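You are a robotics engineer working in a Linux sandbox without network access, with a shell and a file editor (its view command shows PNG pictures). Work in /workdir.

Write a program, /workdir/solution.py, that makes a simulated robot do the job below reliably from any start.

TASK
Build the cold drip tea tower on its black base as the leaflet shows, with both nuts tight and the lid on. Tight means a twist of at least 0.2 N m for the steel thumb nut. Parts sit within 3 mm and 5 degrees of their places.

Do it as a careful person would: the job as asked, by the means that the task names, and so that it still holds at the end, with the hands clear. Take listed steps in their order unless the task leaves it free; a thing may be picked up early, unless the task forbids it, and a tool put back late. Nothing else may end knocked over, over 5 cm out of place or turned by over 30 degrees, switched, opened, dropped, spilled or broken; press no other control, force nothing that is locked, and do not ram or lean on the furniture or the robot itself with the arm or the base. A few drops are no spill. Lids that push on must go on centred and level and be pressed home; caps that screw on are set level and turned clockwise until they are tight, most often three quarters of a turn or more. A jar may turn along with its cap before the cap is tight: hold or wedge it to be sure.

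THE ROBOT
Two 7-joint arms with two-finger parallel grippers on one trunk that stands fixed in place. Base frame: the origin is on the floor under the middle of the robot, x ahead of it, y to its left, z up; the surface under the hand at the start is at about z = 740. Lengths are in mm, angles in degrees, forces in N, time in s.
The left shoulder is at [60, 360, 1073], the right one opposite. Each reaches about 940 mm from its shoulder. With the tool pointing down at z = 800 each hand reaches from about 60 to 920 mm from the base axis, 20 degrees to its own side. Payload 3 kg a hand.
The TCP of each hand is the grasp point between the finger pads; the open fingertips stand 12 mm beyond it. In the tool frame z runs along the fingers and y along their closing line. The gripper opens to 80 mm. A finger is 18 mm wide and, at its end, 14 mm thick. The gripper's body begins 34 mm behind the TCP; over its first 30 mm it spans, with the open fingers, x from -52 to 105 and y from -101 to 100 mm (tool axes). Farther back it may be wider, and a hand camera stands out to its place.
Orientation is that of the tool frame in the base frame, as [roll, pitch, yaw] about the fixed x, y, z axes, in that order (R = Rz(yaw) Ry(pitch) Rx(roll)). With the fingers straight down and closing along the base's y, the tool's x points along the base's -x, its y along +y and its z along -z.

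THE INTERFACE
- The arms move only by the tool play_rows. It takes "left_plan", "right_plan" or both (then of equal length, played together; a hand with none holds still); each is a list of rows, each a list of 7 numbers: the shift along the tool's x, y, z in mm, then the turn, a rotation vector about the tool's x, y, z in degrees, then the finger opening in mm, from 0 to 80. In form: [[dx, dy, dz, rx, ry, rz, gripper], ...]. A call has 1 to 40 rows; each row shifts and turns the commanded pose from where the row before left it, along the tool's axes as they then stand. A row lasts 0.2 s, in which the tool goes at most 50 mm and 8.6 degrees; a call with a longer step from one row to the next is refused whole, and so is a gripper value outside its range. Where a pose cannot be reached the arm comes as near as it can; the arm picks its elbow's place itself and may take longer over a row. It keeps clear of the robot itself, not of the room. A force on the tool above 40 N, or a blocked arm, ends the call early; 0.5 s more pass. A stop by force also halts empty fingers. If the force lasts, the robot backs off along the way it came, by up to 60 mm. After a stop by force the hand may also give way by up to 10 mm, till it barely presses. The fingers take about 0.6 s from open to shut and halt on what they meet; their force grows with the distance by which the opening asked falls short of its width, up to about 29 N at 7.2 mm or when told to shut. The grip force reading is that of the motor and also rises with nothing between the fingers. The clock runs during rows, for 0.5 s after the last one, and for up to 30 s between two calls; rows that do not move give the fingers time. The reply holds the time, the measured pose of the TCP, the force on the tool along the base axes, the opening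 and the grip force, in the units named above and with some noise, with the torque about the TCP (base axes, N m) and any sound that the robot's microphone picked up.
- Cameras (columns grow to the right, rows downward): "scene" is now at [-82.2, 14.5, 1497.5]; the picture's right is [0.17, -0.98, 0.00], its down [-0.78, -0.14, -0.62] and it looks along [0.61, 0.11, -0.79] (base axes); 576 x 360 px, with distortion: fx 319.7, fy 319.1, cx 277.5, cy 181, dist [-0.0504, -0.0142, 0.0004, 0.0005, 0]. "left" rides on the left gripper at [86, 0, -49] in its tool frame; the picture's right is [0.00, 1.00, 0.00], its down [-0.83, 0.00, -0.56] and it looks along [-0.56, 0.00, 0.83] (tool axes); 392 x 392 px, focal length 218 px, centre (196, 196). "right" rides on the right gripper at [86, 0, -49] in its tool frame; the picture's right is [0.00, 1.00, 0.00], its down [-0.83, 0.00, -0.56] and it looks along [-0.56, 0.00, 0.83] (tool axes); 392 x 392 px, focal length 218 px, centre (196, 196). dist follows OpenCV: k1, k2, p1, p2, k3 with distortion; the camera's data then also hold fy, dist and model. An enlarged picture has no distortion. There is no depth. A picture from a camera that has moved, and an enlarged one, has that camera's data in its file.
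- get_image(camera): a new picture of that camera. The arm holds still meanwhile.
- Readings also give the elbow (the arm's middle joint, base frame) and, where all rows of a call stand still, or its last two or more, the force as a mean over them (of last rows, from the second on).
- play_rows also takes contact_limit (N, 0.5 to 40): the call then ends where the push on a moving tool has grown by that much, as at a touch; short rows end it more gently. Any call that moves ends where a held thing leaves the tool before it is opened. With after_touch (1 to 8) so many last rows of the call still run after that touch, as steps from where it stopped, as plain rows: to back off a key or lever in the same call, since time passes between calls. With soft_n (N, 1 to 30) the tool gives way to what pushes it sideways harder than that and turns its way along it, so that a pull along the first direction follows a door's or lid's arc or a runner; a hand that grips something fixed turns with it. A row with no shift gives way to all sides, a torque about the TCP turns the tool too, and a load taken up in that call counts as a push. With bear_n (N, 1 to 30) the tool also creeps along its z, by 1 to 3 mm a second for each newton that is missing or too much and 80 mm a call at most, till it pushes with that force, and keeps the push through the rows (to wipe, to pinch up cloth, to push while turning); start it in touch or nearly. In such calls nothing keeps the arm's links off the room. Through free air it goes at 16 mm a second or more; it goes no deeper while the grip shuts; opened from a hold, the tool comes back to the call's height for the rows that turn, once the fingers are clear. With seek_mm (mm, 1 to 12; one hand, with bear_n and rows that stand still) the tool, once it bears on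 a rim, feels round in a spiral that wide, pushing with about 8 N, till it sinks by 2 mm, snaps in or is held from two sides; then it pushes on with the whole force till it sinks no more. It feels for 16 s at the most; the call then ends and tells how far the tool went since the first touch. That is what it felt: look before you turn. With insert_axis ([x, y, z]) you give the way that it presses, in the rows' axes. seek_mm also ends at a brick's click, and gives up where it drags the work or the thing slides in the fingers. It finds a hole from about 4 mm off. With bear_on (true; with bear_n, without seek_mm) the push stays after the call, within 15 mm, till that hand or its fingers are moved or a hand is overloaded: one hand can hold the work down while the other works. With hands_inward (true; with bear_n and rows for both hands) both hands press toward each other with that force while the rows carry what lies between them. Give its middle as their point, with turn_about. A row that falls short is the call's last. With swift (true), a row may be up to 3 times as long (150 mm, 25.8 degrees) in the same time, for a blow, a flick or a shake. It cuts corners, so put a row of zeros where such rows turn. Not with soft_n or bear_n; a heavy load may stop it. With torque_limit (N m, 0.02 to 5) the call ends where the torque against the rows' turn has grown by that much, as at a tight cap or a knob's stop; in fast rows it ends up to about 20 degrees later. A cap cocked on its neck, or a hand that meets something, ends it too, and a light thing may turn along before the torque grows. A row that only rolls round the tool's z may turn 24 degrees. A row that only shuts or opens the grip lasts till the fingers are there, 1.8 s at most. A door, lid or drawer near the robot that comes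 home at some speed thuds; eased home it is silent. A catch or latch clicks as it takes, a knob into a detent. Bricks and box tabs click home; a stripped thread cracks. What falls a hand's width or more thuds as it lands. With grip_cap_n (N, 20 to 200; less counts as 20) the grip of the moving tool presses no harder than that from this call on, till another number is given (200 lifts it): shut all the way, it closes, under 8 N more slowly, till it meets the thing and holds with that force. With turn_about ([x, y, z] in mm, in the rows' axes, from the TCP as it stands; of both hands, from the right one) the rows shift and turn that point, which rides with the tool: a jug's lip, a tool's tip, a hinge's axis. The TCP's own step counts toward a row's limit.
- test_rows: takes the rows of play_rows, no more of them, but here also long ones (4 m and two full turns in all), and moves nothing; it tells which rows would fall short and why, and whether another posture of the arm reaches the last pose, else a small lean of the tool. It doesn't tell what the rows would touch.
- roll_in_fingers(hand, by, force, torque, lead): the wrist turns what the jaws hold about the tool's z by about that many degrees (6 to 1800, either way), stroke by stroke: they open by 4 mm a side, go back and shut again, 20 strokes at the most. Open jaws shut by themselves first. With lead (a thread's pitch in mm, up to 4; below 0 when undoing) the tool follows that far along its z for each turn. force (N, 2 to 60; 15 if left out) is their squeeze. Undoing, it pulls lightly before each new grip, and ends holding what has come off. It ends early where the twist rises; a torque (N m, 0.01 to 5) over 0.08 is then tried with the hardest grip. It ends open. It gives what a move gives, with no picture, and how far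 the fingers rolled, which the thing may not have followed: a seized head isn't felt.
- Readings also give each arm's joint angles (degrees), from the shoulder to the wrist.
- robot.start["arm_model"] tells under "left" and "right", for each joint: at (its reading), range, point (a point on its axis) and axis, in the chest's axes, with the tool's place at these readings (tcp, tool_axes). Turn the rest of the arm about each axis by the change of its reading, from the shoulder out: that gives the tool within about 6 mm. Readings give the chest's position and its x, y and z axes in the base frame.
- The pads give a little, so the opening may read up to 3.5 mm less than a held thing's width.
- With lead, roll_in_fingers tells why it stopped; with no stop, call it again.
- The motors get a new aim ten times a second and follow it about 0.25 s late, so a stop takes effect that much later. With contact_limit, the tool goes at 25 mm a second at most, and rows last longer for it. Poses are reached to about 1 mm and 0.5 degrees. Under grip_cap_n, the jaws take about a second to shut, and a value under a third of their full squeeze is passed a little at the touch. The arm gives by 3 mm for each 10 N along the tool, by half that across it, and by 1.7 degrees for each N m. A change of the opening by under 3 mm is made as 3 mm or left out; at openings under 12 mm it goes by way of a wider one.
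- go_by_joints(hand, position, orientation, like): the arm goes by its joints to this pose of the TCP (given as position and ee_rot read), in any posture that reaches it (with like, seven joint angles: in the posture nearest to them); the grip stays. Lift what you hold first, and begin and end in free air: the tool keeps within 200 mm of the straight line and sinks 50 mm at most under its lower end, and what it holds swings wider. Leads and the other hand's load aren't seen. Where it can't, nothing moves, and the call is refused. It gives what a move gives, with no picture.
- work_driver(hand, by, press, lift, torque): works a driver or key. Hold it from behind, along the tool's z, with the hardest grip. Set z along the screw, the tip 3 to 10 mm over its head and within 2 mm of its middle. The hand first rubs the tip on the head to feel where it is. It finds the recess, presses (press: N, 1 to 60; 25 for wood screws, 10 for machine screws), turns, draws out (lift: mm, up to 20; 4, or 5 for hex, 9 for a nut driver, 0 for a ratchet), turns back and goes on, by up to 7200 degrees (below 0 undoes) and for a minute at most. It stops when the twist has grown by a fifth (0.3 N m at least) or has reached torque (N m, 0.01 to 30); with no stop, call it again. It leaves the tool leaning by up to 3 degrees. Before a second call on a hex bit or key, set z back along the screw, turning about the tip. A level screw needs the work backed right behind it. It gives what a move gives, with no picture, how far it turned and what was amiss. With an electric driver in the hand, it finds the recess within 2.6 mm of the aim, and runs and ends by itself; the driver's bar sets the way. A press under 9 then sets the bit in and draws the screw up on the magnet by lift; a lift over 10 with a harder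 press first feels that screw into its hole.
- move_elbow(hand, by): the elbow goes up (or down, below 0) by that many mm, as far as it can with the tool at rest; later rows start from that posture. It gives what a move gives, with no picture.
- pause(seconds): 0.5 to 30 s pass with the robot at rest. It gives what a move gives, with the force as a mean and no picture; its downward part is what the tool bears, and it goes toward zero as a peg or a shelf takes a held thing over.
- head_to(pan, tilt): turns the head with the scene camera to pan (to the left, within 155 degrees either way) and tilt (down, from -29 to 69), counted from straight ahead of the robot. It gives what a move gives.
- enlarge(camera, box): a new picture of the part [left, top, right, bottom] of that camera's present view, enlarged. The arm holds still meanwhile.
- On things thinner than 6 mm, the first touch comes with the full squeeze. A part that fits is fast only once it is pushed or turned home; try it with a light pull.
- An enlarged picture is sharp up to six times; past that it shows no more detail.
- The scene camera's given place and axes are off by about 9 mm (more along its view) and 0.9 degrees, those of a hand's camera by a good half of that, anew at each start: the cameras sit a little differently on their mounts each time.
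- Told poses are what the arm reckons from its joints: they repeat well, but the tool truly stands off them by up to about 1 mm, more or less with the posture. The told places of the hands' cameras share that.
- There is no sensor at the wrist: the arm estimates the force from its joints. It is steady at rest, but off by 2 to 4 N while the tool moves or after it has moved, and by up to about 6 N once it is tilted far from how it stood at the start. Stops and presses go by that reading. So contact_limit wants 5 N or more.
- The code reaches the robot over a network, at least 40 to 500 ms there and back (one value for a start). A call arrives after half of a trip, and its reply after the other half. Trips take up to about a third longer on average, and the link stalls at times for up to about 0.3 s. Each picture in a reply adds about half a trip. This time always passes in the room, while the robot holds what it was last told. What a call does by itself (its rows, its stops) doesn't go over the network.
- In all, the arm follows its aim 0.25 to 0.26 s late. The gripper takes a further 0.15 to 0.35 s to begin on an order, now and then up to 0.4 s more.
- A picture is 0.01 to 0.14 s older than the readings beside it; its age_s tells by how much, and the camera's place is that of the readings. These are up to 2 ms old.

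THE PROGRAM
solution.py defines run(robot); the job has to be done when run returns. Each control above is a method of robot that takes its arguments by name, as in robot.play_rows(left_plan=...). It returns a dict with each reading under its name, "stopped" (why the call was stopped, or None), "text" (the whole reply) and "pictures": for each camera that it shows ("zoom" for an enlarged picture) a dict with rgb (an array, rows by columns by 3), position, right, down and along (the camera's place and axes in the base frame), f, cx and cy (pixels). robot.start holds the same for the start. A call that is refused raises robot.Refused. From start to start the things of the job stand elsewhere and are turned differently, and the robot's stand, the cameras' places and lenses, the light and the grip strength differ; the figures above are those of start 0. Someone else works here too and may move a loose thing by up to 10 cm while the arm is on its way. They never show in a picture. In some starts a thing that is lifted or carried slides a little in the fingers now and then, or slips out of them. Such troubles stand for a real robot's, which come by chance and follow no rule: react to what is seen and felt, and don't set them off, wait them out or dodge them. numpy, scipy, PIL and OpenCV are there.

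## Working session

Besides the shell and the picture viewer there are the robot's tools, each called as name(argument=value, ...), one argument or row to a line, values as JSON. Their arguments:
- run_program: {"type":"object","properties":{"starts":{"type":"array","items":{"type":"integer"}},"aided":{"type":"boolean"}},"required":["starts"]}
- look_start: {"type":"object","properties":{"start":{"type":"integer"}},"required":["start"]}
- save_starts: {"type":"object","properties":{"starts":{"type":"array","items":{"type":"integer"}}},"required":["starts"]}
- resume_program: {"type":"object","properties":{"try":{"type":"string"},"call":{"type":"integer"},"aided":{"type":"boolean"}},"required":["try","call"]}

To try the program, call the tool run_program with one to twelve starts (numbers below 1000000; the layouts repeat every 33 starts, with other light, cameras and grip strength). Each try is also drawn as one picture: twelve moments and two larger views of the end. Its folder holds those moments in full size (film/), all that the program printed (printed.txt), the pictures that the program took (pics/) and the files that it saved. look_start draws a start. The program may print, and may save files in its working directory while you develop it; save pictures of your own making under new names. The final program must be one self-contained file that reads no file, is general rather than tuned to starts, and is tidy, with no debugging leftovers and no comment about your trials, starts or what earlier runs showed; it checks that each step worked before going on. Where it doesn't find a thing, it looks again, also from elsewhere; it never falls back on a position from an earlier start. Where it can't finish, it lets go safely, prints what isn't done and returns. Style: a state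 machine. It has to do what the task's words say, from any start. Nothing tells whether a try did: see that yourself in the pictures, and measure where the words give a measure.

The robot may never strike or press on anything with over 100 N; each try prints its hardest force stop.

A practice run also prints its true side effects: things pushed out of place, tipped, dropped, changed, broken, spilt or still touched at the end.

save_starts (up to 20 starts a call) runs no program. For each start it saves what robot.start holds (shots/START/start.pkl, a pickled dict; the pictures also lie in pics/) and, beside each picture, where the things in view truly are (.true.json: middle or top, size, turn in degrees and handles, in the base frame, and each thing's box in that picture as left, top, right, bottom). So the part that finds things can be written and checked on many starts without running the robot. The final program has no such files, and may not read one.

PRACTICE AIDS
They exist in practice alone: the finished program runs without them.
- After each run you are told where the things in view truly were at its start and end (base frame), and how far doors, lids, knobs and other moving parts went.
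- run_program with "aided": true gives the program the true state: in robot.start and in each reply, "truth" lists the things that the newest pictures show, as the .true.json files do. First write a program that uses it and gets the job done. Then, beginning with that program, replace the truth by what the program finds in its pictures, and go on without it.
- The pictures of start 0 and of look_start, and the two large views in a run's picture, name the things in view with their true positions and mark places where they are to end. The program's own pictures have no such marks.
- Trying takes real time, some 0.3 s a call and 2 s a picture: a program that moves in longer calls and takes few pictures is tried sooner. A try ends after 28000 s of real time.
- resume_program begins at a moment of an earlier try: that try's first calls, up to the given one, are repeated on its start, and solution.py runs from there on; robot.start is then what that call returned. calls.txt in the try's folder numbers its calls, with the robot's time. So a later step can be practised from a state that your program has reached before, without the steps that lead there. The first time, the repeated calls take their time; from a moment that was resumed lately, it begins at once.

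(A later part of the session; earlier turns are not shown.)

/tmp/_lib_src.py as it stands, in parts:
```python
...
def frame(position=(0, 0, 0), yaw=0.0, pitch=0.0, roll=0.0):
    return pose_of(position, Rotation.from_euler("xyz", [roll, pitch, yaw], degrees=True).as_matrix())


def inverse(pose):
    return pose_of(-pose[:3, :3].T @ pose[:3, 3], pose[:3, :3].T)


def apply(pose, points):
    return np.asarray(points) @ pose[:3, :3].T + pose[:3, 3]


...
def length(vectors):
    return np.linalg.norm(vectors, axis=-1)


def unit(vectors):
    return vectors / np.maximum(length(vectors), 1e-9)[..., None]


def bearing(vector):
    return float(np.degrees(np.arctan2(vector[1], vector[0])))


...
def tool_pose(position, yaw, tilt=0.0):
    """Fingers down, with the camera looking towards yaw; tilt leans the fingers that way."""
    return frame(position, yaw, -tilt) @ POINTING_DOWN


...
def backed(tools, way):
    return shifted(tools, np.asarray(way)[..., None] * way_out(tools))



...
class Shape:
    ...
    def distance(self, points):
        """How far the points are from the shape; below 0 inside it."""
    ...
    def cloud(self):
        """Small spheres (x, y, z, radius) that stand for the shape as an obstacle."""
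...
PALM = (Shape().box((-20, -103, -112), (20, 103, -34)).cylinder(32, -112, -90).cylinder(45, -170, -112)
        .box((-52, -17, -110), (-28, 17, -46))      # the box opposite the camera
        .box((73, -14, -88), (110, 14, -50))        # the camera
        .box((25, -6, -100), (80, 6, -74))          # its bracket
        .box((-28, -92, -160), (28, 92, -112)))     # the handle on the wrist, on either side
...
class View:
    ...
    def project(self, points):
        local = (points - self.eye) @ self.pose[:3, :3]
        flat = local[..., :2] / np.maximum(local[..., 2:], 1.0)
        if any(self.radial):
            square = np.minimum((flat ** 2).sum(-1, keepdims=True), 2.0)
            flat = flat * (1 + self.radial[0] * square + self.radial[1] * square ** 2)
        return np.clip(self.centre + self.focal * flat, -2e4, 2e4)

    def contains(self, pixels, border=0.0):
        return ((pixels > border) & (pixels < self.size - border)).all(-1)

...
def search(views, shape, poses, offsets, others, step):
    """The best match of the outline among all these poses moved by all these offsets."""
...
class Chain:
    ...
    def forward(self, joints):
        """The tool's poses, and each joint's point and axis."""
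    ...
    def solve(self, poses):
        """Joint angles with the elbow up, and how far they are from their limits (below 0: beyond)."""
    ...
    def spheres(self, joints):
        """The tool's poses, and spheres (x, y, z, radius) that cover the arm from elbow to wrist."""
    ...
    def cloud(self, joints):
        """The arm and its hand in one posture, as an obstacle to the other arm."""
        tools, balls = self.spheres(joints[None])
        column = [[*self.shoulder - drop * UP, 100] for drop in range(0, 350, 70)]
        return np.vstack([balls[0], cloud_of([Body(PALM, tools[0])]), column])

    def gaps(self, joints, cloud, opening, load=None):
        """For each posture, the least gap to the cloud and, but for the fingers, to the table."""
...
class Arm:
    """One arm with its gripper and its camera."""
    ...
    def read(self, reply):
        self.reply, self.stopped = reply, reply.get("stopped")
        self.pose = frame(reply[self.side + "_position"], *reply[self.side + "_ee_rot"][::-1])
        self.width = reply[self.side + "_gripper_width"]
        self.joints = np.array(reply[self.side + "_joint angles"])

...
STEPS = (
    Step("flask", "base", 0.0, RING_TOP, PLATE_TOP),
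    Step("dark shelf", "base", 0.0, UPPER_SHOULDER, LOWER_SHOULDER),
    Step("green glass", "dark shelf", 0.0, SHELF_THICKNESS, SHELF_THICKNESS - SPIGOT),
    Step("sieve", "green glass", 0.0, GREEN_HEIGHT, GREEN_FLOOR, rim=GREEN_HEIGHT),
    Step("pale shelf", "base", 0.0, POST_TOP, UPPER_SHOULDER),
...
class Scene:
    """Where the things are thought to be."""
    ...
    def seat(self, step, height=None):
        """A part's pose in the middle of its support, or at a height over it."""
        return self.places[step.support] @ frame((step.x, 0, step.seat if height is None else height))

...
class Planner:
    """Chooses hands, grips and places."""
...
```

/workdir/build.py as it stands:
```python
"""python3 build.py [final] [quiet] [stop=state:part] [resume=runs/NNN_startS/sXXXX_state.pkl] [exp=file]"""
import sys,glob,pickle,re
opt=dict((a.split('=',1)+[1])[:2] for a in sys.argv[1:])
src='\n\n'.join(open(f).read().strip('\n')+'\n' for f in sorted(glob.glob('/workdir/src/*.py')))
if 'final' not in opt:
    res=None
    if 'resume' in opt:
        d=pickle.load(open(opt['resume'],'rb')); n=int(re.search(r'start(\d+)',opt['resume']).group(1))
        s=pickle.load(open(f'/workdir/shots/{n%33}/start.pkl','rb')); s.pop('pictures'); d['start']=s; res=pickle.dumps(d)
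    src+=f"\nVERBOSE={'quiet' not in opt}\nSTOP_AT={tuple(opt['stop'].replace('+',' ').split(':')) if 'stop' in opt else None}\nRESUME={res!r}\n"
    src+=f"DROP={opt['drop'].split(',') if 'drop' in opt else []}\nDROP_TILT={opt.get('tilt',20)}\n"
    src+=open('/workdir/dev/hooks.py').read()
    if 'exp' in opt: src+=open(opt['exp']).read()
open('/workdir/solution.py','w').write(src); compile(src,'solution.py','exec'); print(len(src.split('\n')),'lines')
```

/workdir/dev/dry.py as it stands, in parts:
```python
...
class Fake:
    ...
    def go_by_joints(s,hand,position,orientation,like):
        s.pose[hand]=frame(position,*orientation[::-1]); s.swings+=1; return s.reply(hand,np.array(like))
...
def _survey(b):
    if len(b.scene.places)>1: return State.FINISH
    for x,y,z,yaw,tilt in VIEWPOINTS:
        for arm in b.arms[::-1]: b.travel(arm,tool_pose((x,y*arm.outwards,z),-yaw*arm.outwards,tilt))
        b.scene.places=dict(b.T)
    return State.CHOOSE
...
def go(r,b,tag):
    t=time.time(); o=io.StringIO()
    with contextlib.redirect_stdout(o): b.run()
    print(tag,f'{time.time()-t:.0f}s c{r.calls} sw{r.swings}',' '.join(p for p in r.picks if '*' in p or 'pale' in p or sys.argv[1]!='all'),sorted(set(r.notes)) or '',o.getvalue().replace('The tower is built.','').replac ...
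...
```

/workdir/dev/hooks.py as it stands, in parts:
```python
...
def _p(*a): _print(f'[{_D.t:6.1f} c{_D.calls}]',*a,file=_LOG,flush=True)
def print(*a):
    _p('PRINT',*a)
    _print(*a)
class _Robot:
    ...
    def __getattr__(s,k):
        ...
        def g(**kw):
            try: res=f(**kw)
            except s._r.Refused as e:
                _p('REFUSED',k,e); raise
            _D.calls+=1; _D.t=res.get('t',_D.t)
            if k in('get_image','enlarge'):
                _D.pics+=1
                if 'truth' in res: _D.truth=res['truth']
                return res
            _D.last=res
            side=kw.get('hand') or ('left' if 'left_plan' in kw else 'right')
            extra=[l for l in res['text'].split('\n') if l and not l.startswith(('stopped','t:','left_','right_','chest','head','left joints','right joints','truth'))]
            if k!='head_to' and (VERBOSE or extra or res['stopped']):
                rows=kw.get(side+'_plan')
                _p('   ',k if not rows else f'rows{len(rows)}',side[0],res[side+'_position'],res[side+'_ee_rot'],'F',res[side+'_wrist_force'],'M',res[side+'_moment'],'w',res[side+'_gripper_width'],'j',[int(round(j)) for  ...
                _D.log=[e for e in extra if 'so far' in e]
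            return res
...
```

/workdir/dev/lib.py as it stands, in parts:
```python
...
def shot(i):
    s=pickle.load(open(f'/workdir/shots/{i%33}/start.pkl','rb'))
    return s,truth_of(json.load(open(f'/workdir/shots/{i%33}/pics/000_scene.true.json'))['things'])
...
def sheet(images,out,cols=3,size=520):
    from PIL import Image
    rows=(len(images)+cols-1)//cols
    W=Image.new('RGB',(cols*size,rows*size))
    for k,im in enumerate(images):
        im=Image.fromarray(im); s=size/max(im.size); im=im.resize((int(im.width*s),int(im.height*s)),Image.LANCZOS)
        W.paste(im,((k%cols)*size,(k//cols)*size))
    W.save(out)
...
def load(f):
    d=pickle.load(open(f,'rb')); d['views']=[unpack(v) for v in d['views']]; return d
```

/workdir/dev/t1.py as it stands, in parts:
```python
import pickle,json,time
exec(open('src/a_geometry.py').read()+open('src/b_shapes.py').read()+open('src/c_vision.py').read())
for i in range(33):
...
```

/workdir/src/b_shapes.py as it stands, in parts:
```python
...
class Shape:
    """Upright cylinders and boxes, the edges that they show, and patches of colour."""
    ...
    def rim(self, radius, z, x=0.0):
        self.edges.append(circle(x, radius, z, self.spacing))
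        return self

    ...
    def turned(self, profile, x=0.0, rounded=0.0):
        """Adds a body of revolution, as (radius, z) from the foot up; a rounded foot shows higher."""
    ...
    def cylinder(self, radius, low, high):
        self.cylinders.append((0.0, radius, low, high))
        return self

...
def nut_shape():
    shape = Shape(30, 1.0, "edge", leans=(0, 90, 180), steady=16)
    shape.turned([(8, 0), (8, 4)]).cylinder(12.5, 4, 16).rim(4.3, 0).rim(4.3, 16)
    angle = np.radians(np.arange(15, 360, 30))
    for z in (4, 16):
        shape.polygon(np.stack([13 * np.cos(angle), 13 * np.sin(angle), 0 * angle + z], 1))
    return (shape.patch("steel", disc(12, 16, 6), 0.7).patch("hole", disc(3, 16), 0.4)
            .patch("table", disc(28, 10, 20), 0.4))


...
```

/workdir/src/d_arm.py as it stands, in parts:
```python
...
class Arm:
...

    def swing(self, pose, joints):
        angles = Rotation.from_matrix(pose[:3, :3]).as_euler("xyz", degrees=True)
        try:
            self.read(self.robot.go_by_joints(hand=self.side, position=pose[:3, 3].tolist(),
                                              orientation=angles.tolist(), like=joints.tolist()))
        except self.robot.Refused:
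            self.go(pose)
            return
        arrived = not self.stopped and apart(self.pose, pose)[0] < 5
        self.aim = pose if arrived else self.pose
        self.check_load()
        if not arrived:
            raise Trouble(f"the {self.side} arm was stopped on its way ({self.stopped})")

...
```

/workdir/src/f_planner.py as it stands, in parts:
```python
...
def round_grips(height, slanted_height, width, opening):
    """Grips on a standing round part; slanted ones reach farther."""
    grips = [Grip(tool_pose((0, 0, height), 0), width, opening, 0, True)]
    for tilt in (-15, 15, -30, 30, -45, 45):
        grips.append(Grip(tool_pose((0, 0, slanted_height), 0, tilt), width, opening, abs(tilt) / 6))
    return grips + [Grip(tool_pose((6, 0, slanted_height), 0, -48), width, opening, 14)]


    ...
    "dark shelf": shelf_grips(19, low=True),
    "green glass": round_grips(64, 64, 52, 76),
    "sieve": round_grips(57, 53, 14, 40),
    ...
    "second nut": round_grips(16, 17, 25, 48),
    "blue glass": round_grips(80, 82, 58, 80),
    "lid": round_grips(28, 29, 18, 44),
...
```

```bash
cd /workdir && ls runs/014_start34 | grep -n 'find_second\|survey' | head -30; sed -n '175,182p;478,506p;541,546p;755,760p' runs/014_start34/log.txt | cut -c1-250
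```

```text
2:d010_survey.pkl
19:d030_survey.pkl
83:d098_survey.pkl
117:d135_survey.pkl
118:d138_survey.pkl
119:d141_survey.pkl
120:d144_survey.pkl
121:d147_survey.pkl
122:d150_survey.pkl
123:d153_survey.pkl
135:o009_find_second_nut.jpg
257:o134_find_second_nut.jpg
259:o137_find_second_nut.jpg
261:o140_find_second_nut.jpg
263:o143_find_second_nut.jpg
265:o146_find_second_nut.jpg
267:o149_find_second_nut.jpg
269:o152_find_second_nut.jpg
272:s0052_survey.pkl
283:s0119_survey.pkl
321:s0333_survey.pkl
341:s0470_survey.pkl
344:s0486_survey.pkl
347:s0503_survey.pkl
350:s0520_survey.pkl
353:s0537_survey.pkl
356:s0554_survey.pkl
359:s0571_survey.pkl
[ 194.3 c115] STATE set_down dark shelf cpu 22 pics 33
[ 194.3 c116]   held dark shelf q 0.93 foot [40.88  0.33 47.55] moved [0.29 0.33 0.08] turn [-0.02 -0.18  0.27] | truth-est [0.31 1.2  0.32] yaw 89.0 tilt 0
[ 194.3 c116]   route left 3 top 1093
[ 196.6 c117]     go_by_joints l [694.7, 139.5, 1093.3] [179.8, -33.1, -91.1] F [1.2, 1.8, -2.2] M [-0.19, 0.36, -0.02] w 57.8 j [12, 18, 0, 96, 36, 65, 85]  
[ 196.6 c117] REFUSED go_by_joints it found no way there; nothing moved
[ 198.2 c118]     rows40 l [692.9, 128.7, 1092.7] [179.9, -32.8, -99.0] F [3.5, 0.4, -2.2] M [-0.1, 0.53, -0.33] w 47.9 j [11, 20, 1, 91, 35, 70, 80] stopped in row 5 (left hand): the held thing left the tool ['heard: thud']
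[ 198.2 c118] PRINT set_down, dark shelf: the part has left the fingers
[ 198.2 c118] STATE recover dark shelf cpu 23 pics 34
[ 506.2 c296] STATE set_down pale shelf cpu 45 pics 84
[ 506.2 c297]   held pale shelf q 0.98 foot [40.67  0.33 47.9 ] moved [0.01 0.33 0.35] turn [-0.07 -0.1   0.  ] | truth-est [-0.17  0.97  0.72] yaw 102.0 tilt 0
[ 506.2 c297]   route left 5 top 1118
[ 509.5 c298]     go_by_joints l [785.5, 59.5, 987.8] [-179.9, -33.1, -78.3] F [2.3, 1.1, -2.2] M [0.16, 0.47, -0.24] w 57.8 j [18, 40, 0, 77, 38, 51, 98]  
[ 511.4 c299]     go_by_joints l [785.0, 59.1, 1117.8] [-179.8, -33.0, -78.3] F [2.0, 1.7, -1.3] M [-0.05, 0.37, -0.21] w 57.8 j [18, 35, -2, 68, 33, 64, 107]  
[ 511.4 c299] REFUSED go_by_joints it found no way there; nothing moved
[ 514.9 c300]     rows40 l [751.5, 24.6, 1116.9] [-179.7, -33.0, -114.4] F [0.9, 1.8, -2.1] M [-0.1, 0.33, -0.09] w 57.8 j [15, 57, 6, 28, 28, 98, 88]  ['left hand out of reach, approached as far as the arm can: row 13 (row 13: the arm is stretched; 
[ 514.9 c300] PRINT set_down, pale shelf: the left arm was stopped (out of reach)
[ 514.9 c300] STATE recover pale shelf cpu 47 pics 85
[ 514.9 c300] STATE set_down pale shelf cpu 47 pics 85
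[ 514.9 c301]   held pale shelf q 0.95 foot [40.91  0.35 47.94] moved [0.24 0.02 0.03] turn [ 0.07 -0.17  0.02] | truth-est [0.57 0.4  1.11] yaw 66.0 tilt 0
[ 514.9 c301]   route left 3 top 1117
[ 518.1 c302]     go_by_joints l [726.0, 36.6, 1116.0] [-179.8, -32.9, -114.3] F [2.2, 1.1, -2.1] M [-0.06, 0.46, -0.2] w 57.8 j [16, 40, 2, 57, 32, 88, 81]  
[ 518.1 c302] REFUSED go_by_joints it found no way there; nothing moved
[ 520.8 c303]     rows40 l [712.1, 22.2, 1116.6] [-179.5, -32.8, -131.1] F [1.4, 1.8, -1.4] M [-0.15, 0.33, -0.15] w 57.8 j [16, 60, 9, 22, 25, 108, 76]  ['left hand out of reach, approached as far as the arm can: row 8 (row 8: the arm is stretched; 
[ 520.8 c303] PRINT set_down, pale shelf: the left arm was stopped (out of reach)
[ 520.8 c303] STATE recover pale shelf cpu 48 pics 86
[ 520.8 c303] STATE set_down pale shelf cpu 48 pics 86
[ 520.8 c304]   held pale shelf q 0.97 foot [40.88  0.35 47.88] moved [-0.03  0.   -0.06] turn [-0.04  0.09  0.01] | truth-est [0.18 0.58 0.87] yaw 49.0 tilt 0
[ 520.8 c304]   route left 3 top 1117
[ 520.8 c304] REFUSED go_by_joints it found no way there; nothing moved
[ 524.3 c305]     rows40 l [705.7, 20.9, 1113.8] [-179.7, -32.9, -134.0] F [2.1, 0.7, -2.3] M [-0.18, 0.28, -0.13] w 57.8 j [16, 58, 9, 25, 24, 109, 73]  ['left hand out of reach, approached as far as the arm can: row 6 (row 6: the arm is stretched; 
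[ 524.3 c305] PRINT set_down, pale shelf: the left arm was stopped (out of reach)
[ 524.3 c305] STATE recover pale shelf cpu 49 pics 87
[ 524.3 c305] STATE set_down pale shelf cpu 49 pics 87
[ 524.3 c306]   held pale shelf q 0.97 foot [40.88  0.36 47.89] moved [-0.01  0.01  0.01] turn [-0.03 -0.02 -0.01] | truth-est [0.32 0.57 1.19] yaw 46.0 tilt 0
[ 524.3 c306]   route left 3 top 1114
[ 528.3 c307]     go_by_joints l [609.0, 71.8, 1113.0] [-179.7, -32.6, -134.1] F [1.5, 0.5, -2.5] M [-0.05, 0.3, -0.04] w 57.8 j [15, 20, 4, 88, 28, 88, 60]  
[ 533.0 c308]     go_by_joints l [499.9, -140.0, 1113.7] [-180.0, -33.1, 0.2] F [2.1, -0.8, -2.8] M [0.2, 0.29, -0.08] w 57.8 j [49, 10, 5, 106, -37, 49, -105]  
[ 569.2 c330] STATE carry pale shelf cpu 51 pics 94
[ 569.2 c330]   route left 3 top 1003
[ 570.6 c331]     go_by_joints l [559.4, -139.4, 1002.8] [-179.9, 0.1, -180.0] F [0.0, 0.3, -1.9] M [0.16, 0.01, -0.16] w 57.4 j [45, 32, 0, 84, 0, 64, 45]  
[ 571.9 c332]     go_by_joints l [571.3, -88.5, 1007.7] [179.9, 0.3, 179.4] F [0.5, 2.7, -0.1] M [-0.11, -0.05, -0.1] w 45.6 j [42, 26, 0, 91, 0, 62, 41] stopped (left hand): the held thing left the tool ['heard: thud']
[ 571.9 c332] PRINT carry, pale shelf: the part has left the fingers
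[ 571.9 c332] STATE recover pale shelf cpu 51 pics 94
[1072.2 c467]     rows1 r [720.4, -62.2, 757.2] [-179.8, -30.0, 119.8] F [-0.5, 1.7, -0.8] M [0.1, 0.05, 0.22] w 25.8 j [17, 62, 1, 70, 33, 60, 58]  
[1073.8 c468]     rows1 r [720.4, -62.2, 757.2] [-179.9, -30.0, 119.8] F [-0.5, 1.7, -0.9] M [0.1, 0.05, 0.22] w 25.1 j [17, 62, 1, 70, 33, 60, 58]  
[1073.8 c468] STATE lift second nut cpu 74 pics 129
[1076.5 c469]     rows17 r [720.2, -62.5, 945.4] [179.9, -29.8, 119.8] F [-2.1, 1.6, 1.2] M [-0.02, -0.18, -0.11] w 16.0 j [17, 43, 1, 74, 30, 72, 66] stopped in row 11 (right hand): the held thing left the tool ['heard: thud']
[1076.5 c469] PRINT lift, second nut: the part has left the fingers
[1076.5 c469] STATE recover second nut cpu 74 pics 129
```

```bash
cd /workdir && cat > dev/t16.py <<'EOF'
exec(open('/workdir/dev/lib.py').read())
from PIL import Image
d=load('runs/014_start34/d135_survey.pkl')
ims=[np.array(Image.open('runs/014_start34/o134_find_second_nut.jpg'))]
for f in ['d135','d138','d153']:
    d=load(f'runs/014_start34/{f}_survey.pkl')
    t=[t for t in d['truth'] if 'nut' in t['name']]; print(t)
    for v in d['views']:
        px=v.project(np.array([819.,-127,751]))
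        if v.contains(px,20):
            u,w=px.astype(int); ims.append(v.rgb[max(w-40,0):w+40,max(u-40,0):u+40])
sheet(ims[:6],'v/a.png',3,420)
EOF
python3 dev/t16.py; grep -h "out of reach" runs/014_start34/log.txt | head -2 | cut -c250-900
```

```text
[{'name': 'steel thumb nut', 'centre': [485.0, 53.0, 958.0], 'size': [26.0, 26.0, 16.0], 'yaw': -8.0, 'tilt': 0, 'foot_top_z': [950.0, 966.0]}, {'name': 'steel thumb nut', 'centre': [819.0, -127.0, 751.0], 'size': [26.0, 26.0, 16.0], 'yaw': -25.0, 'tilt': 47, 'foot_top_z': [733.0, 769.0]}]
[{'name': 'steel thumb nut', 'centre': [485.0, 53.0, 958.0], 'size': [26.0, 26.0, 16.0], 'yaw': -8.0, 'tilt': 0, 'foot_top_z': [950.0, 966.0]}, {'name': 'steel thumb nut', 'centre': [819.0, -127.0, 751.0], 'size': [26.0, 26.0, 16.0], 'yaw': -25.0, 'tilt': 47, 'foot_top_z': [733.0, 769.0]}]
[{'name': 'steel thumb nut', 'centre': [485.0, 53.0, 958.0], 'size': [26.0, 26.0, 16.0], 'yaw': -8.0, 'tilt': 0, 'foot_top_z': [950.0, 966.0]}, {'name': 'steel thumb nut', 'centre': [819.0, -127.0, 751.0], 'size': [26.0, 26.0, 16.0], 'yaw': -25.0, 'tilt': 47, 'foot_top_z': [733.0, 769.0]}]
 short by 6.0 mm and 5.0 degrees)']
```

View /workdir/v/a.png

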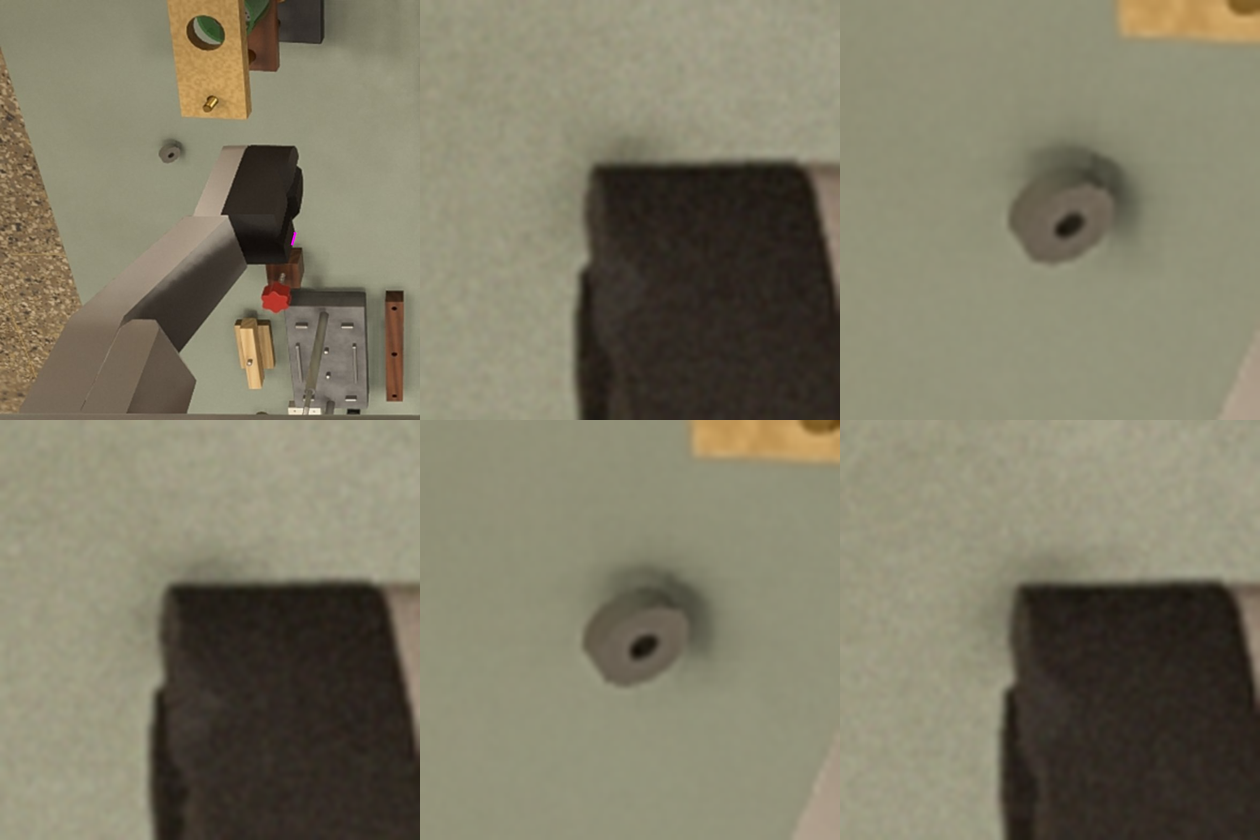

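```bash
cd /workdir && cat > dev/t17.py <<'EOF'
exec(open('/workdir/dev/lib.py').read())
class R: pass
s,T=shot(29); r=R(); r.start=s
arms=[Arm(r,'left'),Arm(r,'right')]; sc=Scene(); sc.places=dict(T); pl=Planner(sc,arms)
print({k:(v[:2,3],round(bearing(v[:3,0]))) for k,v in T.items()})
for n in ('flask','dark shelf'): sc.places[n]=sc.seat([x for x in STEPS if x.part==n][0]); sc.built.append(n)
a=arms[0]; cloud=pl.cloud(a,'green glass'); P=T['green glass']
res=[]
for tilt in range(-50,51,5):
  for roll in (-20,-10,0,10,20):
    yaws=np.arange(0,360,5)
    tools=np.array([P@frame((0,0,64),y)@frame(roll=roll)@tool_pose((0,0,0),0,tilt) for y in yaws])
    j,e=a.chain.solve(tools)
    for k in np.flatnonzero(e>=0):
        res.append((a.chain.gaps(j[k:k+1],cloud,76)[0],tilt,roll,yaws[k],e[k],j[k]))
res.sort(key=lambda x:-x[0])
for x in res[:8]: print(np.array(x[:5]),x[5].round())
print('roll 0')
for x in [x for x in res if x[2]==0][:12]:
    tool=P@frame((0,0,64),x[3])@tool_pose((0,0,0),0,x[1])
    j,e=a.chain.solve(backed(tool[None],np.linspace(0,100,5)))
    print(np.array(x[:5]),x[5].round(),a.chain.gaps(j,cloud,76),e)
EOF
OMP_NUM_THREADS=1 python3 dev/t17.py; cat > dev/t18.py <<'EOF'
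exec(open('/workdir/dev/lib.py').read())
from PIL import Image
f=sorted(glob.glob('runs/014_start33/d*_survey.pkl'))[1]
d=load(f); print([t for t in d['truth'] if 'sieve' in t['name']])
ims=[]
for v in d['views']:
    px=v.project(np.array([229.,164,753]))
    if v.contains(px,20):
        u,w=px.astype(int); ims.append(v.rgb[max(w-60,0):w+60,max(u-60,0):u+60])
ims.append(np.array(Image.open(sorted(glob.glob('runs/014_start33/o*find_sieve.jpg'))[1])))
ims.append(np.array(Image.open(sorted(glob.glob('runs/014_start33/o*confirm_sieve.jpg'))[-1])))
ims.append(np.array(Image.open(sorted(glob.glob('runs/014_start34/o*held_first_nut.jpg'))[0])))
sheet(ims[-6:],'v/a.png',3,420)
EOF
python3 dev/t18.py
```

```text
{'base': (array([526.,  63.]), -93), 'flask': (array([ 837., -159.]), -23), 'green glass': (array([911., 223.]), -101), 'blue glass': (array([317., 255.]), -176), 'dark shelf': (array([649., -60.]), -94), 'pale shelf': (array([797.,  28.]), 13), 'sieve': (array([ 464., -180.]), -160), 'lid': (array([330., -41.]), 116), 'first nut': (array([379.,  68.]), -111), 'second nut': (array([311.,  61.]), -175), 'leaflet': (array([613., 283.]), 0)}
[ 10.05 -25.   -20.   265.    20.75] [  10.   72.    0.   51.  -30.   33. -168.]
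[  9.73 -30.   -20.   275.    21.47] [  11.   72.    0.   51.  -39.   32. -152.]
[  7.05 -30.   -20.   280.    18.12] [  11.   73.    0.   48.  -39.   37. -147.]
[  5.6  -20.   -20.   250.    18.35] [  10.   72.    0.   50.  -19.   33. -191.]
[  5.6  -25.   -20.   270.    17.74] [  11.   73.    0.   48.  -31.   37. -163.]
[  5.45 -20.   -20.   255.    18.16] [  10.   73.    0.   48.  -22.   35. -184.]
[  5.39 -35.   -20.   280.    23.46] [  11.   71.    0.   53.  -48.   30. -140.]
[  4.84 -25.   -10.   270.    19.78] [  10.   72.    0.   50.  -16.   33. -172.]
roll 0
[ -0.1  -25.     0.   280.    19.51] [   9.   73.    0.   50.   -6.   33. -167.] [-0.1  -2.22  7.79 12.17 21.42] [19.51 22.37 24.38 25.69 26.38]
[ -2.27  25.     0.   100.    19.57] [ 9. 72.  0. 50. -6. 33. 13.] [-2.27 -2.22  7.79 12.17 21.42] [19.57 22.43 24.43 25.74 26.43]
[ -2.58  25.     0.   105.    18.59] [ 10.  73.   0.  49. -10.  35.  21.] [-2.58  0.13  2.98 11.88 20.07] [18.59 21.53 23.57 24.89 25.59]
[ -2.58 -25.     0.   285.    18.52] [  10.   73.    0.   49.  -10.   35. -159.] [-2.58  0.13  2.98 11.88 20.07] [18.52 21.47 23.51 24.84 25.54]
[ -2.98 -25.     0.   275.    20.02] [   9.   72.    0.   50.   -3.   33. -175.] [-2.98  3.92  6.24 14.94 22.75] [20.02 22.85 24.84 26.13 26.83]
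[ -3.16  30.     0.   120.    19.8 ] [ 10.  72.   0.  50. -26.  34.  48.] [-3.16 -4.46 -2.02  0.36  9.8 ] [19.8  22.76 24.89 26.37 27.26]
[ -3.16 -30.     0.   300.    19.74] [  10.   73.    0.   50.  -26.   34. -132.] [-3.16 -4.46 -2.02  0.36  9.8 ] [19.74 22.7  24.84 26.32 27.21]
[ -5.22 -25.     0.   270.    20.08] [   9.   72.    0.   50.    2.   33. -183.] [-5.22  7.33 13.3  16.84 27.29] [20.08 22.91 24.89 26.12 26.18]
[ -5.66 -30.     0.   305.    16.75] [  11.   74.    0.   47.  -28.   37. -126.] [-5.66 -8.46 -4.51  2.68  5.72] [16.75 19.96 22.22 23.74 24.63]
[ -5.66  30.     0.   125.    16.82] [ 11.  74.   0.  47. -28.  37.  54.] [-5.66 -8.46 -4.51  2.68  5.72] [16.82 20.02 22.28 23.8  24.69]
[ -6.13 -25.     0.   290.    17.02] [  10.   74.    0.   47.  -13.   36. -152.] [-6.13 -2.68  4.96 11.06 15.44] [17.02 20.1  22.21 23.56 24.27]
[ -6.13  25.     0.   110.    17.09] [ 10.  74.   0.  47. -13.  36.  28.] [-6.13 -2.68  4.96 11.06 15.44] [17.09 20.16 22.27 23.62 24.33]
[{'name': 'leaf sieve', 'centre': [229.0, 164.0, 753.0], 'size': [44.0, 44.0, 58.0], 'yaw': -118.0, 'tilt': 109, 'foot_top_z': [718.0, 788.0]}]
```

View /workdir/v/a.png

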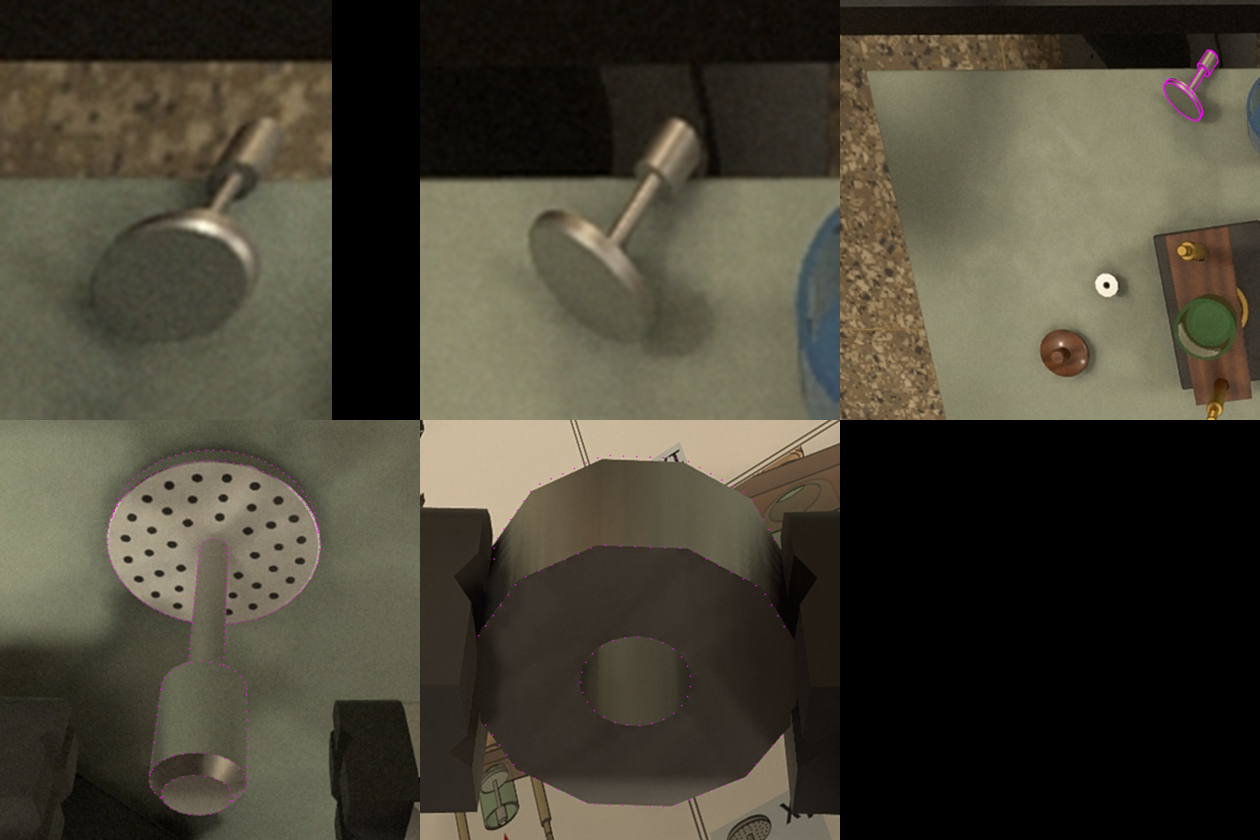

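```bash
cd /workdir && cat >> dev/t17.py <<'EOF'
print('----')
for h,x0,tilt,yaw in ((64,0,-25,275),(64,0,-25,280),(72,0,-25,275),(72,5,-22,275),(70,0,-20,265),(70,0,-30,285)):
    tool=P@frame(yaw=yaw)@tool_pose((x0,0,h),0,tilt)
    j,e=a.chain.solve(backed(tool[None],np.linspace(0,100,9)))
    for pose,balls in list(zip(*a.chain.spheres(j)))[:2]:
        d=(length(cloud[:,None,:3]-balls[:,:3])-cloud[:,3:]-balls[:,3]).min(0)
        loc=apply(inverse(pose),cloud[:,:3]); pd=PALM.distance(loc)
        print(h,tilt,yaw,'palm',round(pd.min(),1),loc[pd.argmin()].round(),'balls',d.round(),e[0].round())
EOF
OMP_NUM_THREADS=1 python3 dev/t17.py | sed -n '/----/,$p'
cat > dev/t19.py <<'EOF'
exec(open('/workdir/dev/lib.py').read())
class R: pass
s,T=shot(1); r=R(); r.start=s
a=Arm(r,'left')
for j0,j1 in (([18,35,-2,68,33,64,107],[49,10,5,106,-37,49,-105]),([15,20,4,88,28,88,60],[49,10,5,106,-37,49,-105]),([12,18,0,96,36,65,85],[45,12,0,106,-37,49,-105])):
    P=a.chain.forward(np.linspace(j0,j1,21).astype(float))[0][:,:3,3]
    u=unit(P[-1]-P[0]); off=(P-P[0])-((P-P[0])@u)[:,None]*u
    print(P[0],P[-1],length(off).max(),min(P[0,2],P[-1,2])-P[:,2].min())
EOF
python3 dev/t19.py; grep -n "go_by_joints" runs/014_start34/calls.txt | sed -n '1,3p'; sed -n '298,302p' runs/014_start34/calls.txt | cut -c1-300
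```

```text
----
64 -25 275 palm 3.3 [ -29.  -67. -163.] balls [-3. 23. 52. 80. 88. 91. 80. 54. 36. 39. 58. 78.  7. 27. 38. 52. 18.] 20.0
64 -25 275 palm 6.7 [ -35.  -67. -152.] balls [ 3. 30. 58. 86. 94. 95. 86. 59. 44. 49. 68. 89. 17. 33. 44. 58. 25.] 20.0
64 -25 280 palm 0.3 [ -24.  -75. -160.] balls [-0. 25. 52. 79. 87. 87. 76. 53. 37. 40. 58. 78.  7. 33. 45. 61. 23.] 20.0
64 -25 280 palm 1.1 [ -29.  -75. -149.] balls [ 5. 32. 58. 85. 93. 90. 81. 59. 44. 50. 68. 89. 16. 38. 51. 66. 30.] 20.0
72 -25 275 palm 4.8 [ -33.  -67. -156.] balls [ 0. 28. 56. 84. 92. 93. 83. 57. 41. 46. 65. 85. 14. 30. 42. 56. 22.] 21.0
72 -25 275 palm 5.3 [ -30.  -79. -165.] balls [ 7. 34. 62. 90. 98. 97. 90. 62. 49. 55. 74. 95. 23. 37. 48. 63. 28.] 21.0
72 -22 275 palm 8.3 [ -36.  -67. -152.] balls [ 6. 33. 61. 89. 97. 97. 88. 60. 44. 49. 67. 87. 13. 33. 44. 59. 26.] 20.0
72 -22 275 palm 6.0 [ -34.  -79. -161.] balls [ 12.  39.  67.  95. 103. 102.  94.  66.  53.  58.  77.  97.  23.  40.  51.  66.  32.] 20.0
70 -20 265 palm 14.8 [ -64.  -25. -114.] balls [  3.  32.  62.  92.  98.  98.  86.  54.  32.  32.  46.  61. -17.  29.  37.  49.  20.] 9.0
70 -20 265 palm 18.0 [ -68.  -25. -102.] balls [  9.  38.  68.  98. 104. 104.  92.  59.  41.  42.  57.  74.  -5.  35.  43.  55.  26.] 9.0
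70 -30 285 palm -9.4 [ -19.  -70. -134.] balls [-5. 18. 41. 64. 74. 74. 68. 50. 37. 45. 66. 89. 22. 38. 51. 67. 24.] 26.0
70 -30 285 palm -9.5 [ -13.  -82. -142.] balls [ 0. 24. 47. 71. 81. 76. 73. 56. 45. 55. 76. 99. 31. 44. 58. 74. 30.] 26.0
[ 784.76   62.21 1118.35] [ 499.8  -142.27 1115.75] 20.468302066507203 12.523868388795108
[ 608.18   73.29 1103.66] [ 499.8  -142.27 1115.75] 27.373145845953914 23.099974584150004
[ 690.87  135.22 1087.96] [ 572.71  -69.25 1092.99] 22.915011280337662 20.637714118724034
3:3 3.9 s go_by_joints
4:4 6.2 s go_by_joints
5:5 7.2 s go_by_joints
298 509.5 s go_by_joints
299 511.4 s go_by_joints
300 514.9 s play_rows
301 515.0 s get_image
302 518.1 s go_by_joints
```

```bash
cd /workdir && python3 - <<'EOF'
import re,glob,numpy as np
out=[]
for f in glob.glob('runs/01[2-4]*/log.txt'):
    last={}
    for l in open(f):
        m=re.search(r'(go_by_joints|rows\d+|roll_in_fingers) ([lr]) \[.*? j \[(.*?)\]',l)
        if m:
            j=np.array(eval('['+m.group(3)+']'))
            if m.group(1)=='go_by_joints' and m.group(2) in last: out.append((abs(j-last[m.group(2)]).max(),f,last[m.group(2)],j))
            last[m.group(2)]=j
out.sort(key=lambda x:-x[0])
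for o in out[:14]: print(*o)
EOF
```

```text
267 runs/014_start34/log.txt [  42    8    2  110    0   61 -196] [17 39 -1 66 30 84 71]
209 runs/012_start2/log.txt [  28  -22   -1  130   -1   72 -102] [ 24 -22   2 130   1  72 107]
198 runs/014_start34/log.txt [43 39  1 71 -1 70 44] [  22    6    6  122   -1   52 -154]
187 runs/014_start34/log.txt [ 11  10   0 106  37  65  80] [  50   20    3   96  -36   49 -107]
184 runs/012_start2/log.txt [ 28   3   4 103   0  74  82] [  29  -22   -1  130   -1   72 -102]
184 runs/014_start34/log.txt [  15   44    0   57    0   78 -115] [ 35   7  -2 114   0  58  69]
180 runs/014_start33/log.txt [  6  12  -2 109   1  60  73] [  26  -16   -2  142   -1   54 -107]
165 runs/014_start34/log.txt [15 20  4 88 28 88 60] [  49   10    5  106  -37   49 -105]
163 runs/012_start2/log.txt [ 40   4   6 107 -46  79 109] [ 42  18   4  86 -37 104 -54]
151 runs/014_start34/log.txt [  26   -5    5  101    0   84 -134] [ 14 -13   2 108   5 100  17]
150 runs/012_start2/log.txt [ 28   3   4 103   0  74 -68] [ 30   3   2 103   0  74  82]
150 runs/014_start33/log.txt [  39    1    7   94    0   85 -133] [ 17 -13   0 108   4 100  17]
132 runs/014_start34/log.txt [ 16 -13   0 107   4 100  17] [  15   12    0   79    0   89 -115]
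126 runs/014_start34/log.txt [ 49  28   2 111 -58  31 -81] [46 39 -1 88  0 53 45]
```

```bash
cd /workdir && python3 - <<'EOF'
import re
def sub(f,a,b):
    s=open(f).read(); assert a in s,(f,a); open(f,'w').write(s.replace(a,b))
sub('src/b_shapes.py','''    shape = Shape(30, 1.0, "edge", leans=(0, 90, 180), steady=16)
    shape.turned([(8, 0), (8, 4)]).cylinder(12.5, 4, 16).rim(4.3, 0).rim(4.3, 16)
    angle = np.radians(np.arange(15, 360, 30))
    for z in (4, 16):''','''    shape = Shape(30, 1.0, "edge", leans=(0, 47, 90, 180), steady=16)
    shape.turned([(8, 0), (8, 5)]).cylinder(12.6, 5, 16).rim(4.3, 0).rim(4.3, 16)
    angle = np.radians(np.arange(15, 360, 30))
    for z in (5, 16):''')
sub('src/d_arm.py','''    def swing(self, pose, joints):
        angles = Rotation.from_matrix(pose[:3, :3]).as_euler("xyz", degrees=True)
        try:
            self.read(self.robot.go_by_joints(hand=self.side, position=pose[:3, 3].tolist(),
                                              orientation=angles.tolist(), like=joints.tolist()))
        except self.robot.Refused:
            self.go(pose)
            return
''','''    def swing(self, pose, joints, splits=3):
        """Goes to the pose by the joints; a way that the robot refuses is asked for in halves."""
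        angles = Rotation.from_matrix(pose[:3, :3]).as_euler("xyz", degrees=True)
        try:
            self.read(self.robot.go_by_joints(hand=self.side, position=pose[:3, 3].tolist(),
                                              orientation=angles.tolist(), like=joints.tolist()))
        except self.robot.Refused:
            if not splits:
                raise
            halfway = (self.joints + joints) / 2
            self.swing(self.chain.forward(halfway[None])[0][0], halfway, splits - 1)
            self.swing(pose, joints, splits - 1)
            return
''')
sub('src/f_planner.py','for tilt in (-15, 15, -30, 30, -45, 45):','for tilt in (-15, 15, -22, 22, -30, 30, -38, 38, -45, 45):')
sub('src/f_planner.py','round_grips(64, 64, 52, 76)','round_grips(64, 70, 52, 76)')
sub('src/f_planner.py','round_grips(80, 82, 58, 80)','round_grips(80, 86, 58, 80)')
sub('dev/hooks.py',"_p('REFUSED',k,e); raise","_p('REFUSED',k,e,{a:np.round(b,1) for a,b in kw.items() if a in('position','orientation','like')}); raise")
EOF
export OMP_NUM_THREADS=1; python3 dev/dry.py all "[29]"; python3 build.py resume=runs/014_start34/s0296_set_down.pkl stop=choose:pale+shelf
```

```text
29 3s c154 sw119   choose, green glass: neither hand can get at the part | Not done; these are not in the tower: green glass, sieve, pale shelf, first nut, second nut, blue glass, lid. | 
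2271 lines
```

resume_program(
  try="014_start34",
  call=296,
  aided=true,
)

```text
start 34: the program ran to its end; ended at 518 s after 17 calls; force stops 0; side effects: none; picture: runs/015_start34/film.png
truly, at the start (base frame, mm): tea tower base middle [550.0, 49.0, 852.0], turned -3.0 degrees; amber tea flask middle [794.0, 163.0, 773.0], turned -74.0 degrees; green leaf glass middle [926.0, 177.0, 778.0], turned -168.0 degrees; blue water glass middle [393.0, 46.0, 786.0], turned -19.0 degrees; dark lower shelf middle [693.0, 81.0, 747.0], turned 89.0 degrees; pale upper shelf middle [798.0, 1.0, 747.0], turned 102.0 degrees; leaf sieve middle [401.0, -183.0, 769.0], turned -70.0 degrees; wooden tower lid middle [461.0, 170.0, 756.0], turned 129.0 degrees; steel thumb nut middle [585.0, 180.0, 748.0], turned 160.0 degrees; steel thumb nut middle [721.0, -62.0, 748.0], turned -105.0 degrees; tea tower leaflet middle [756.0, 346.0, 873.0], turned 5.0 degrees
truly, at the end (base frame, mm): tea tower base middle [550.0, 49.0, 852.0], turned -3.0 degrees; green leaf glass middle [406.0, 288.0, 766.0], turned -172.0 degrees; blue water glass middle [393.0, 46.0, 786.0], turned -19.0 degrees; pale upper shelf middle [560.0, -140.0, 747.0], turned 180.0 degrees; wooden tower lid middle [461.0, 170.0, 756.0], turned 129.0 degrees; steel thumb nut middle [616.0, 183.0, 748.0], turned 89.0 degrees; steel thumb nut middle [721.0, -62.0, 748.0], turned -105.0 degrees
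calls 15 pics 3 t 517 cpu 2
```

```bash
cd /workdir && cut -c1-250 runs/015_start34/log.txt; cat runs/015_start34/printed.txt | head
```

```text
[   0.0 c0] STATE set_down pale shelf cpu 0 pics 0
[   0.0 c1]   held pale shelf q 0.99 foot [40.99  0.23 47.47] moved [ 0.33  0.23 -0.09] turn [-0.09  0.   -0.1 ] | truth-est [-0.07  0.93  0.6 ] yaw 102.0 tilt 0
[   0.0 c1]   route left 5 top 1117
[ 491.6 c2]     go_by_joints l [785.4, 59.1, 986.9] [-179.7, -32.9, -78.3] F [0.3, 0.0, -2.4] M [-0.02, 0.18, -0.03] w 57.8 j [18, 40, 0, 78, 37, 50, 98]  
[ 493.5 c3]     go_by_joints l [784.9, 59.1, 1116.8] [-179.7, -32.7, -78.5] F [1.1, 0.0, -1.1] M [0.05, 0.5, -0.16] w 57.8 j [18, 35, -1, 68, 33, 64, 107]  
[ 493.5 c3] REFUSED go_by_joints it found no way there; nothing moved {'position': array([ 499.8, -140. , 1117.5]), 'orientation': array([-179.9,  -33. ,   -0.1]), 'like': array([  53.6,    9.7,    0. ,  106.1,  -35.5,   49.1, -106.3])}
[ 493.5 c3] REFUSED go_by_joints it found no way there; nothing moved {'position': array([ 653. ,  -53.5, 1103.9]), 'orientation': array([178.5,  14.1, 144.4]), 'like': array([35.7, 22.5, -0.6, 86.9, -1.4, 56.4,  0.3])}
[ 496.7 c4]     go_by_joints l [720.6, -2.8, 1104.8] [-161.0, -4.3, -146.6] F [0.5, -0.3, -2.0] M [0.18, 0.22, -0.14] w 57.8 j [26, 29, 0, 77, 15, 60, 54]  
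[ 498.8 c5]     go_by_joints l [653.3, -53.2, 1103.9] [178.6, 14.1, 144.4] F [-0.3, -0.1, -2.1] M [0.1, 0.09, -0.04] w 57.8 j [33, 23, 2, 87, -2, 56, 1]  
[ 502.3 c6]     go_by_joints l [499.9, -139.8, 1117.6] [-179.9, -32.9, -0.1] F [-1.0, -1.6, -0.8] M [0.35, 0.01, -0.12] w 57.8 j [51, 10, 2, 106, -36, 49, -106]  
[ 503.5 c7]     go_by_joints l [500.3, -139.5, 987.4] [179.9, -33.2, 0.1] F [0.4, 0.9, -1.7] M [0.19, 0.15, -0.14] w 57.8 j [51, 18, 1, 112, -47, 37, -93]  
[ 504.7 c8]     go_by_joints l [499.3, -139.9, 857.4] [-179.9, -33.0, -0.3] F [0.8, 0.4, -0.1] M [0.1, 0.34, -0.19] w 57.8 j [50, 32, 1, 110, -61, 29, -77]  
[ 504.7 c9]   held pale shelf q 0.98 foot [41.05  0.18 47.42] moved [ 0.06 -0.05 -0.05] turn [0.08 0.08 0.04] | truth-est [-0.87  1.36  1.01] yaw 180.0 tilt 0
[ 506.1 c10]     rows2 l [499.4, -139.7, 857.6] [-179.8, -33.0, -0.3] F [0.8, 0.4, -0.4] M [0.11, 0.32, -0.18] w 57.8 j [50, 32, 1, 110, -61, 29, -77]  
[ 512.3 c11]     rows28 l [499.9, -140.0, 756.8] [-179.8, -33.0, -0.2] F [1.0, 0.1, 2.8] M [0.16, 0.1, -0.05] w 57.8 j [53, 45, -4, 104, -70, 24, -66]  
[ 512.3 c11]   lower free 
[ 513.7 c12]     rows1 l [501.0, -140.0, 755.6] [-179.9, -33.0, -0.2] F [1.1, 0.0, -1.2] M [0.14, 0.15, -0.07] w 61.6 j [52, 46, -4, 104, -70, 24, -66]  
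[ 515.0 c13]     rows1 l [501.0, -140.1, 755.6] [-179.9, -33.0, -0.2] F [1.0, 0.5, -1.3] M [0.12, 0.11, -0.13] w 79.8 j [52, 46, -4, 104, -70, 24, -66]  
[ 517.2 c14]     rows8 l [500.6, -139.6, 855.0] [-179.9, -33.0, -0.2] F [1.2, -0.5, -2.0] M [0.33, 0.14, -0.13] w 79.8 j [49, 33, 1, 110, -62, 29, -77]  
[ 517.2 c15]   accept confirm pale shelf True q [1.] col 0.91 [ 560.82 -140.65  739.45] yaw 179.94 lean 0.00 moved [ 0.82 -0.65 -0.55] | truth-est [-0.82  0.65  0.55] yaw 180.0 tilt 0
[ 517.2 c15] STATE choose pale shelf cpu 2 pics 3
[ 517.2 c15] END cpu 2 pics 3
calls 15 pics 3 t 517 cpu 2
```

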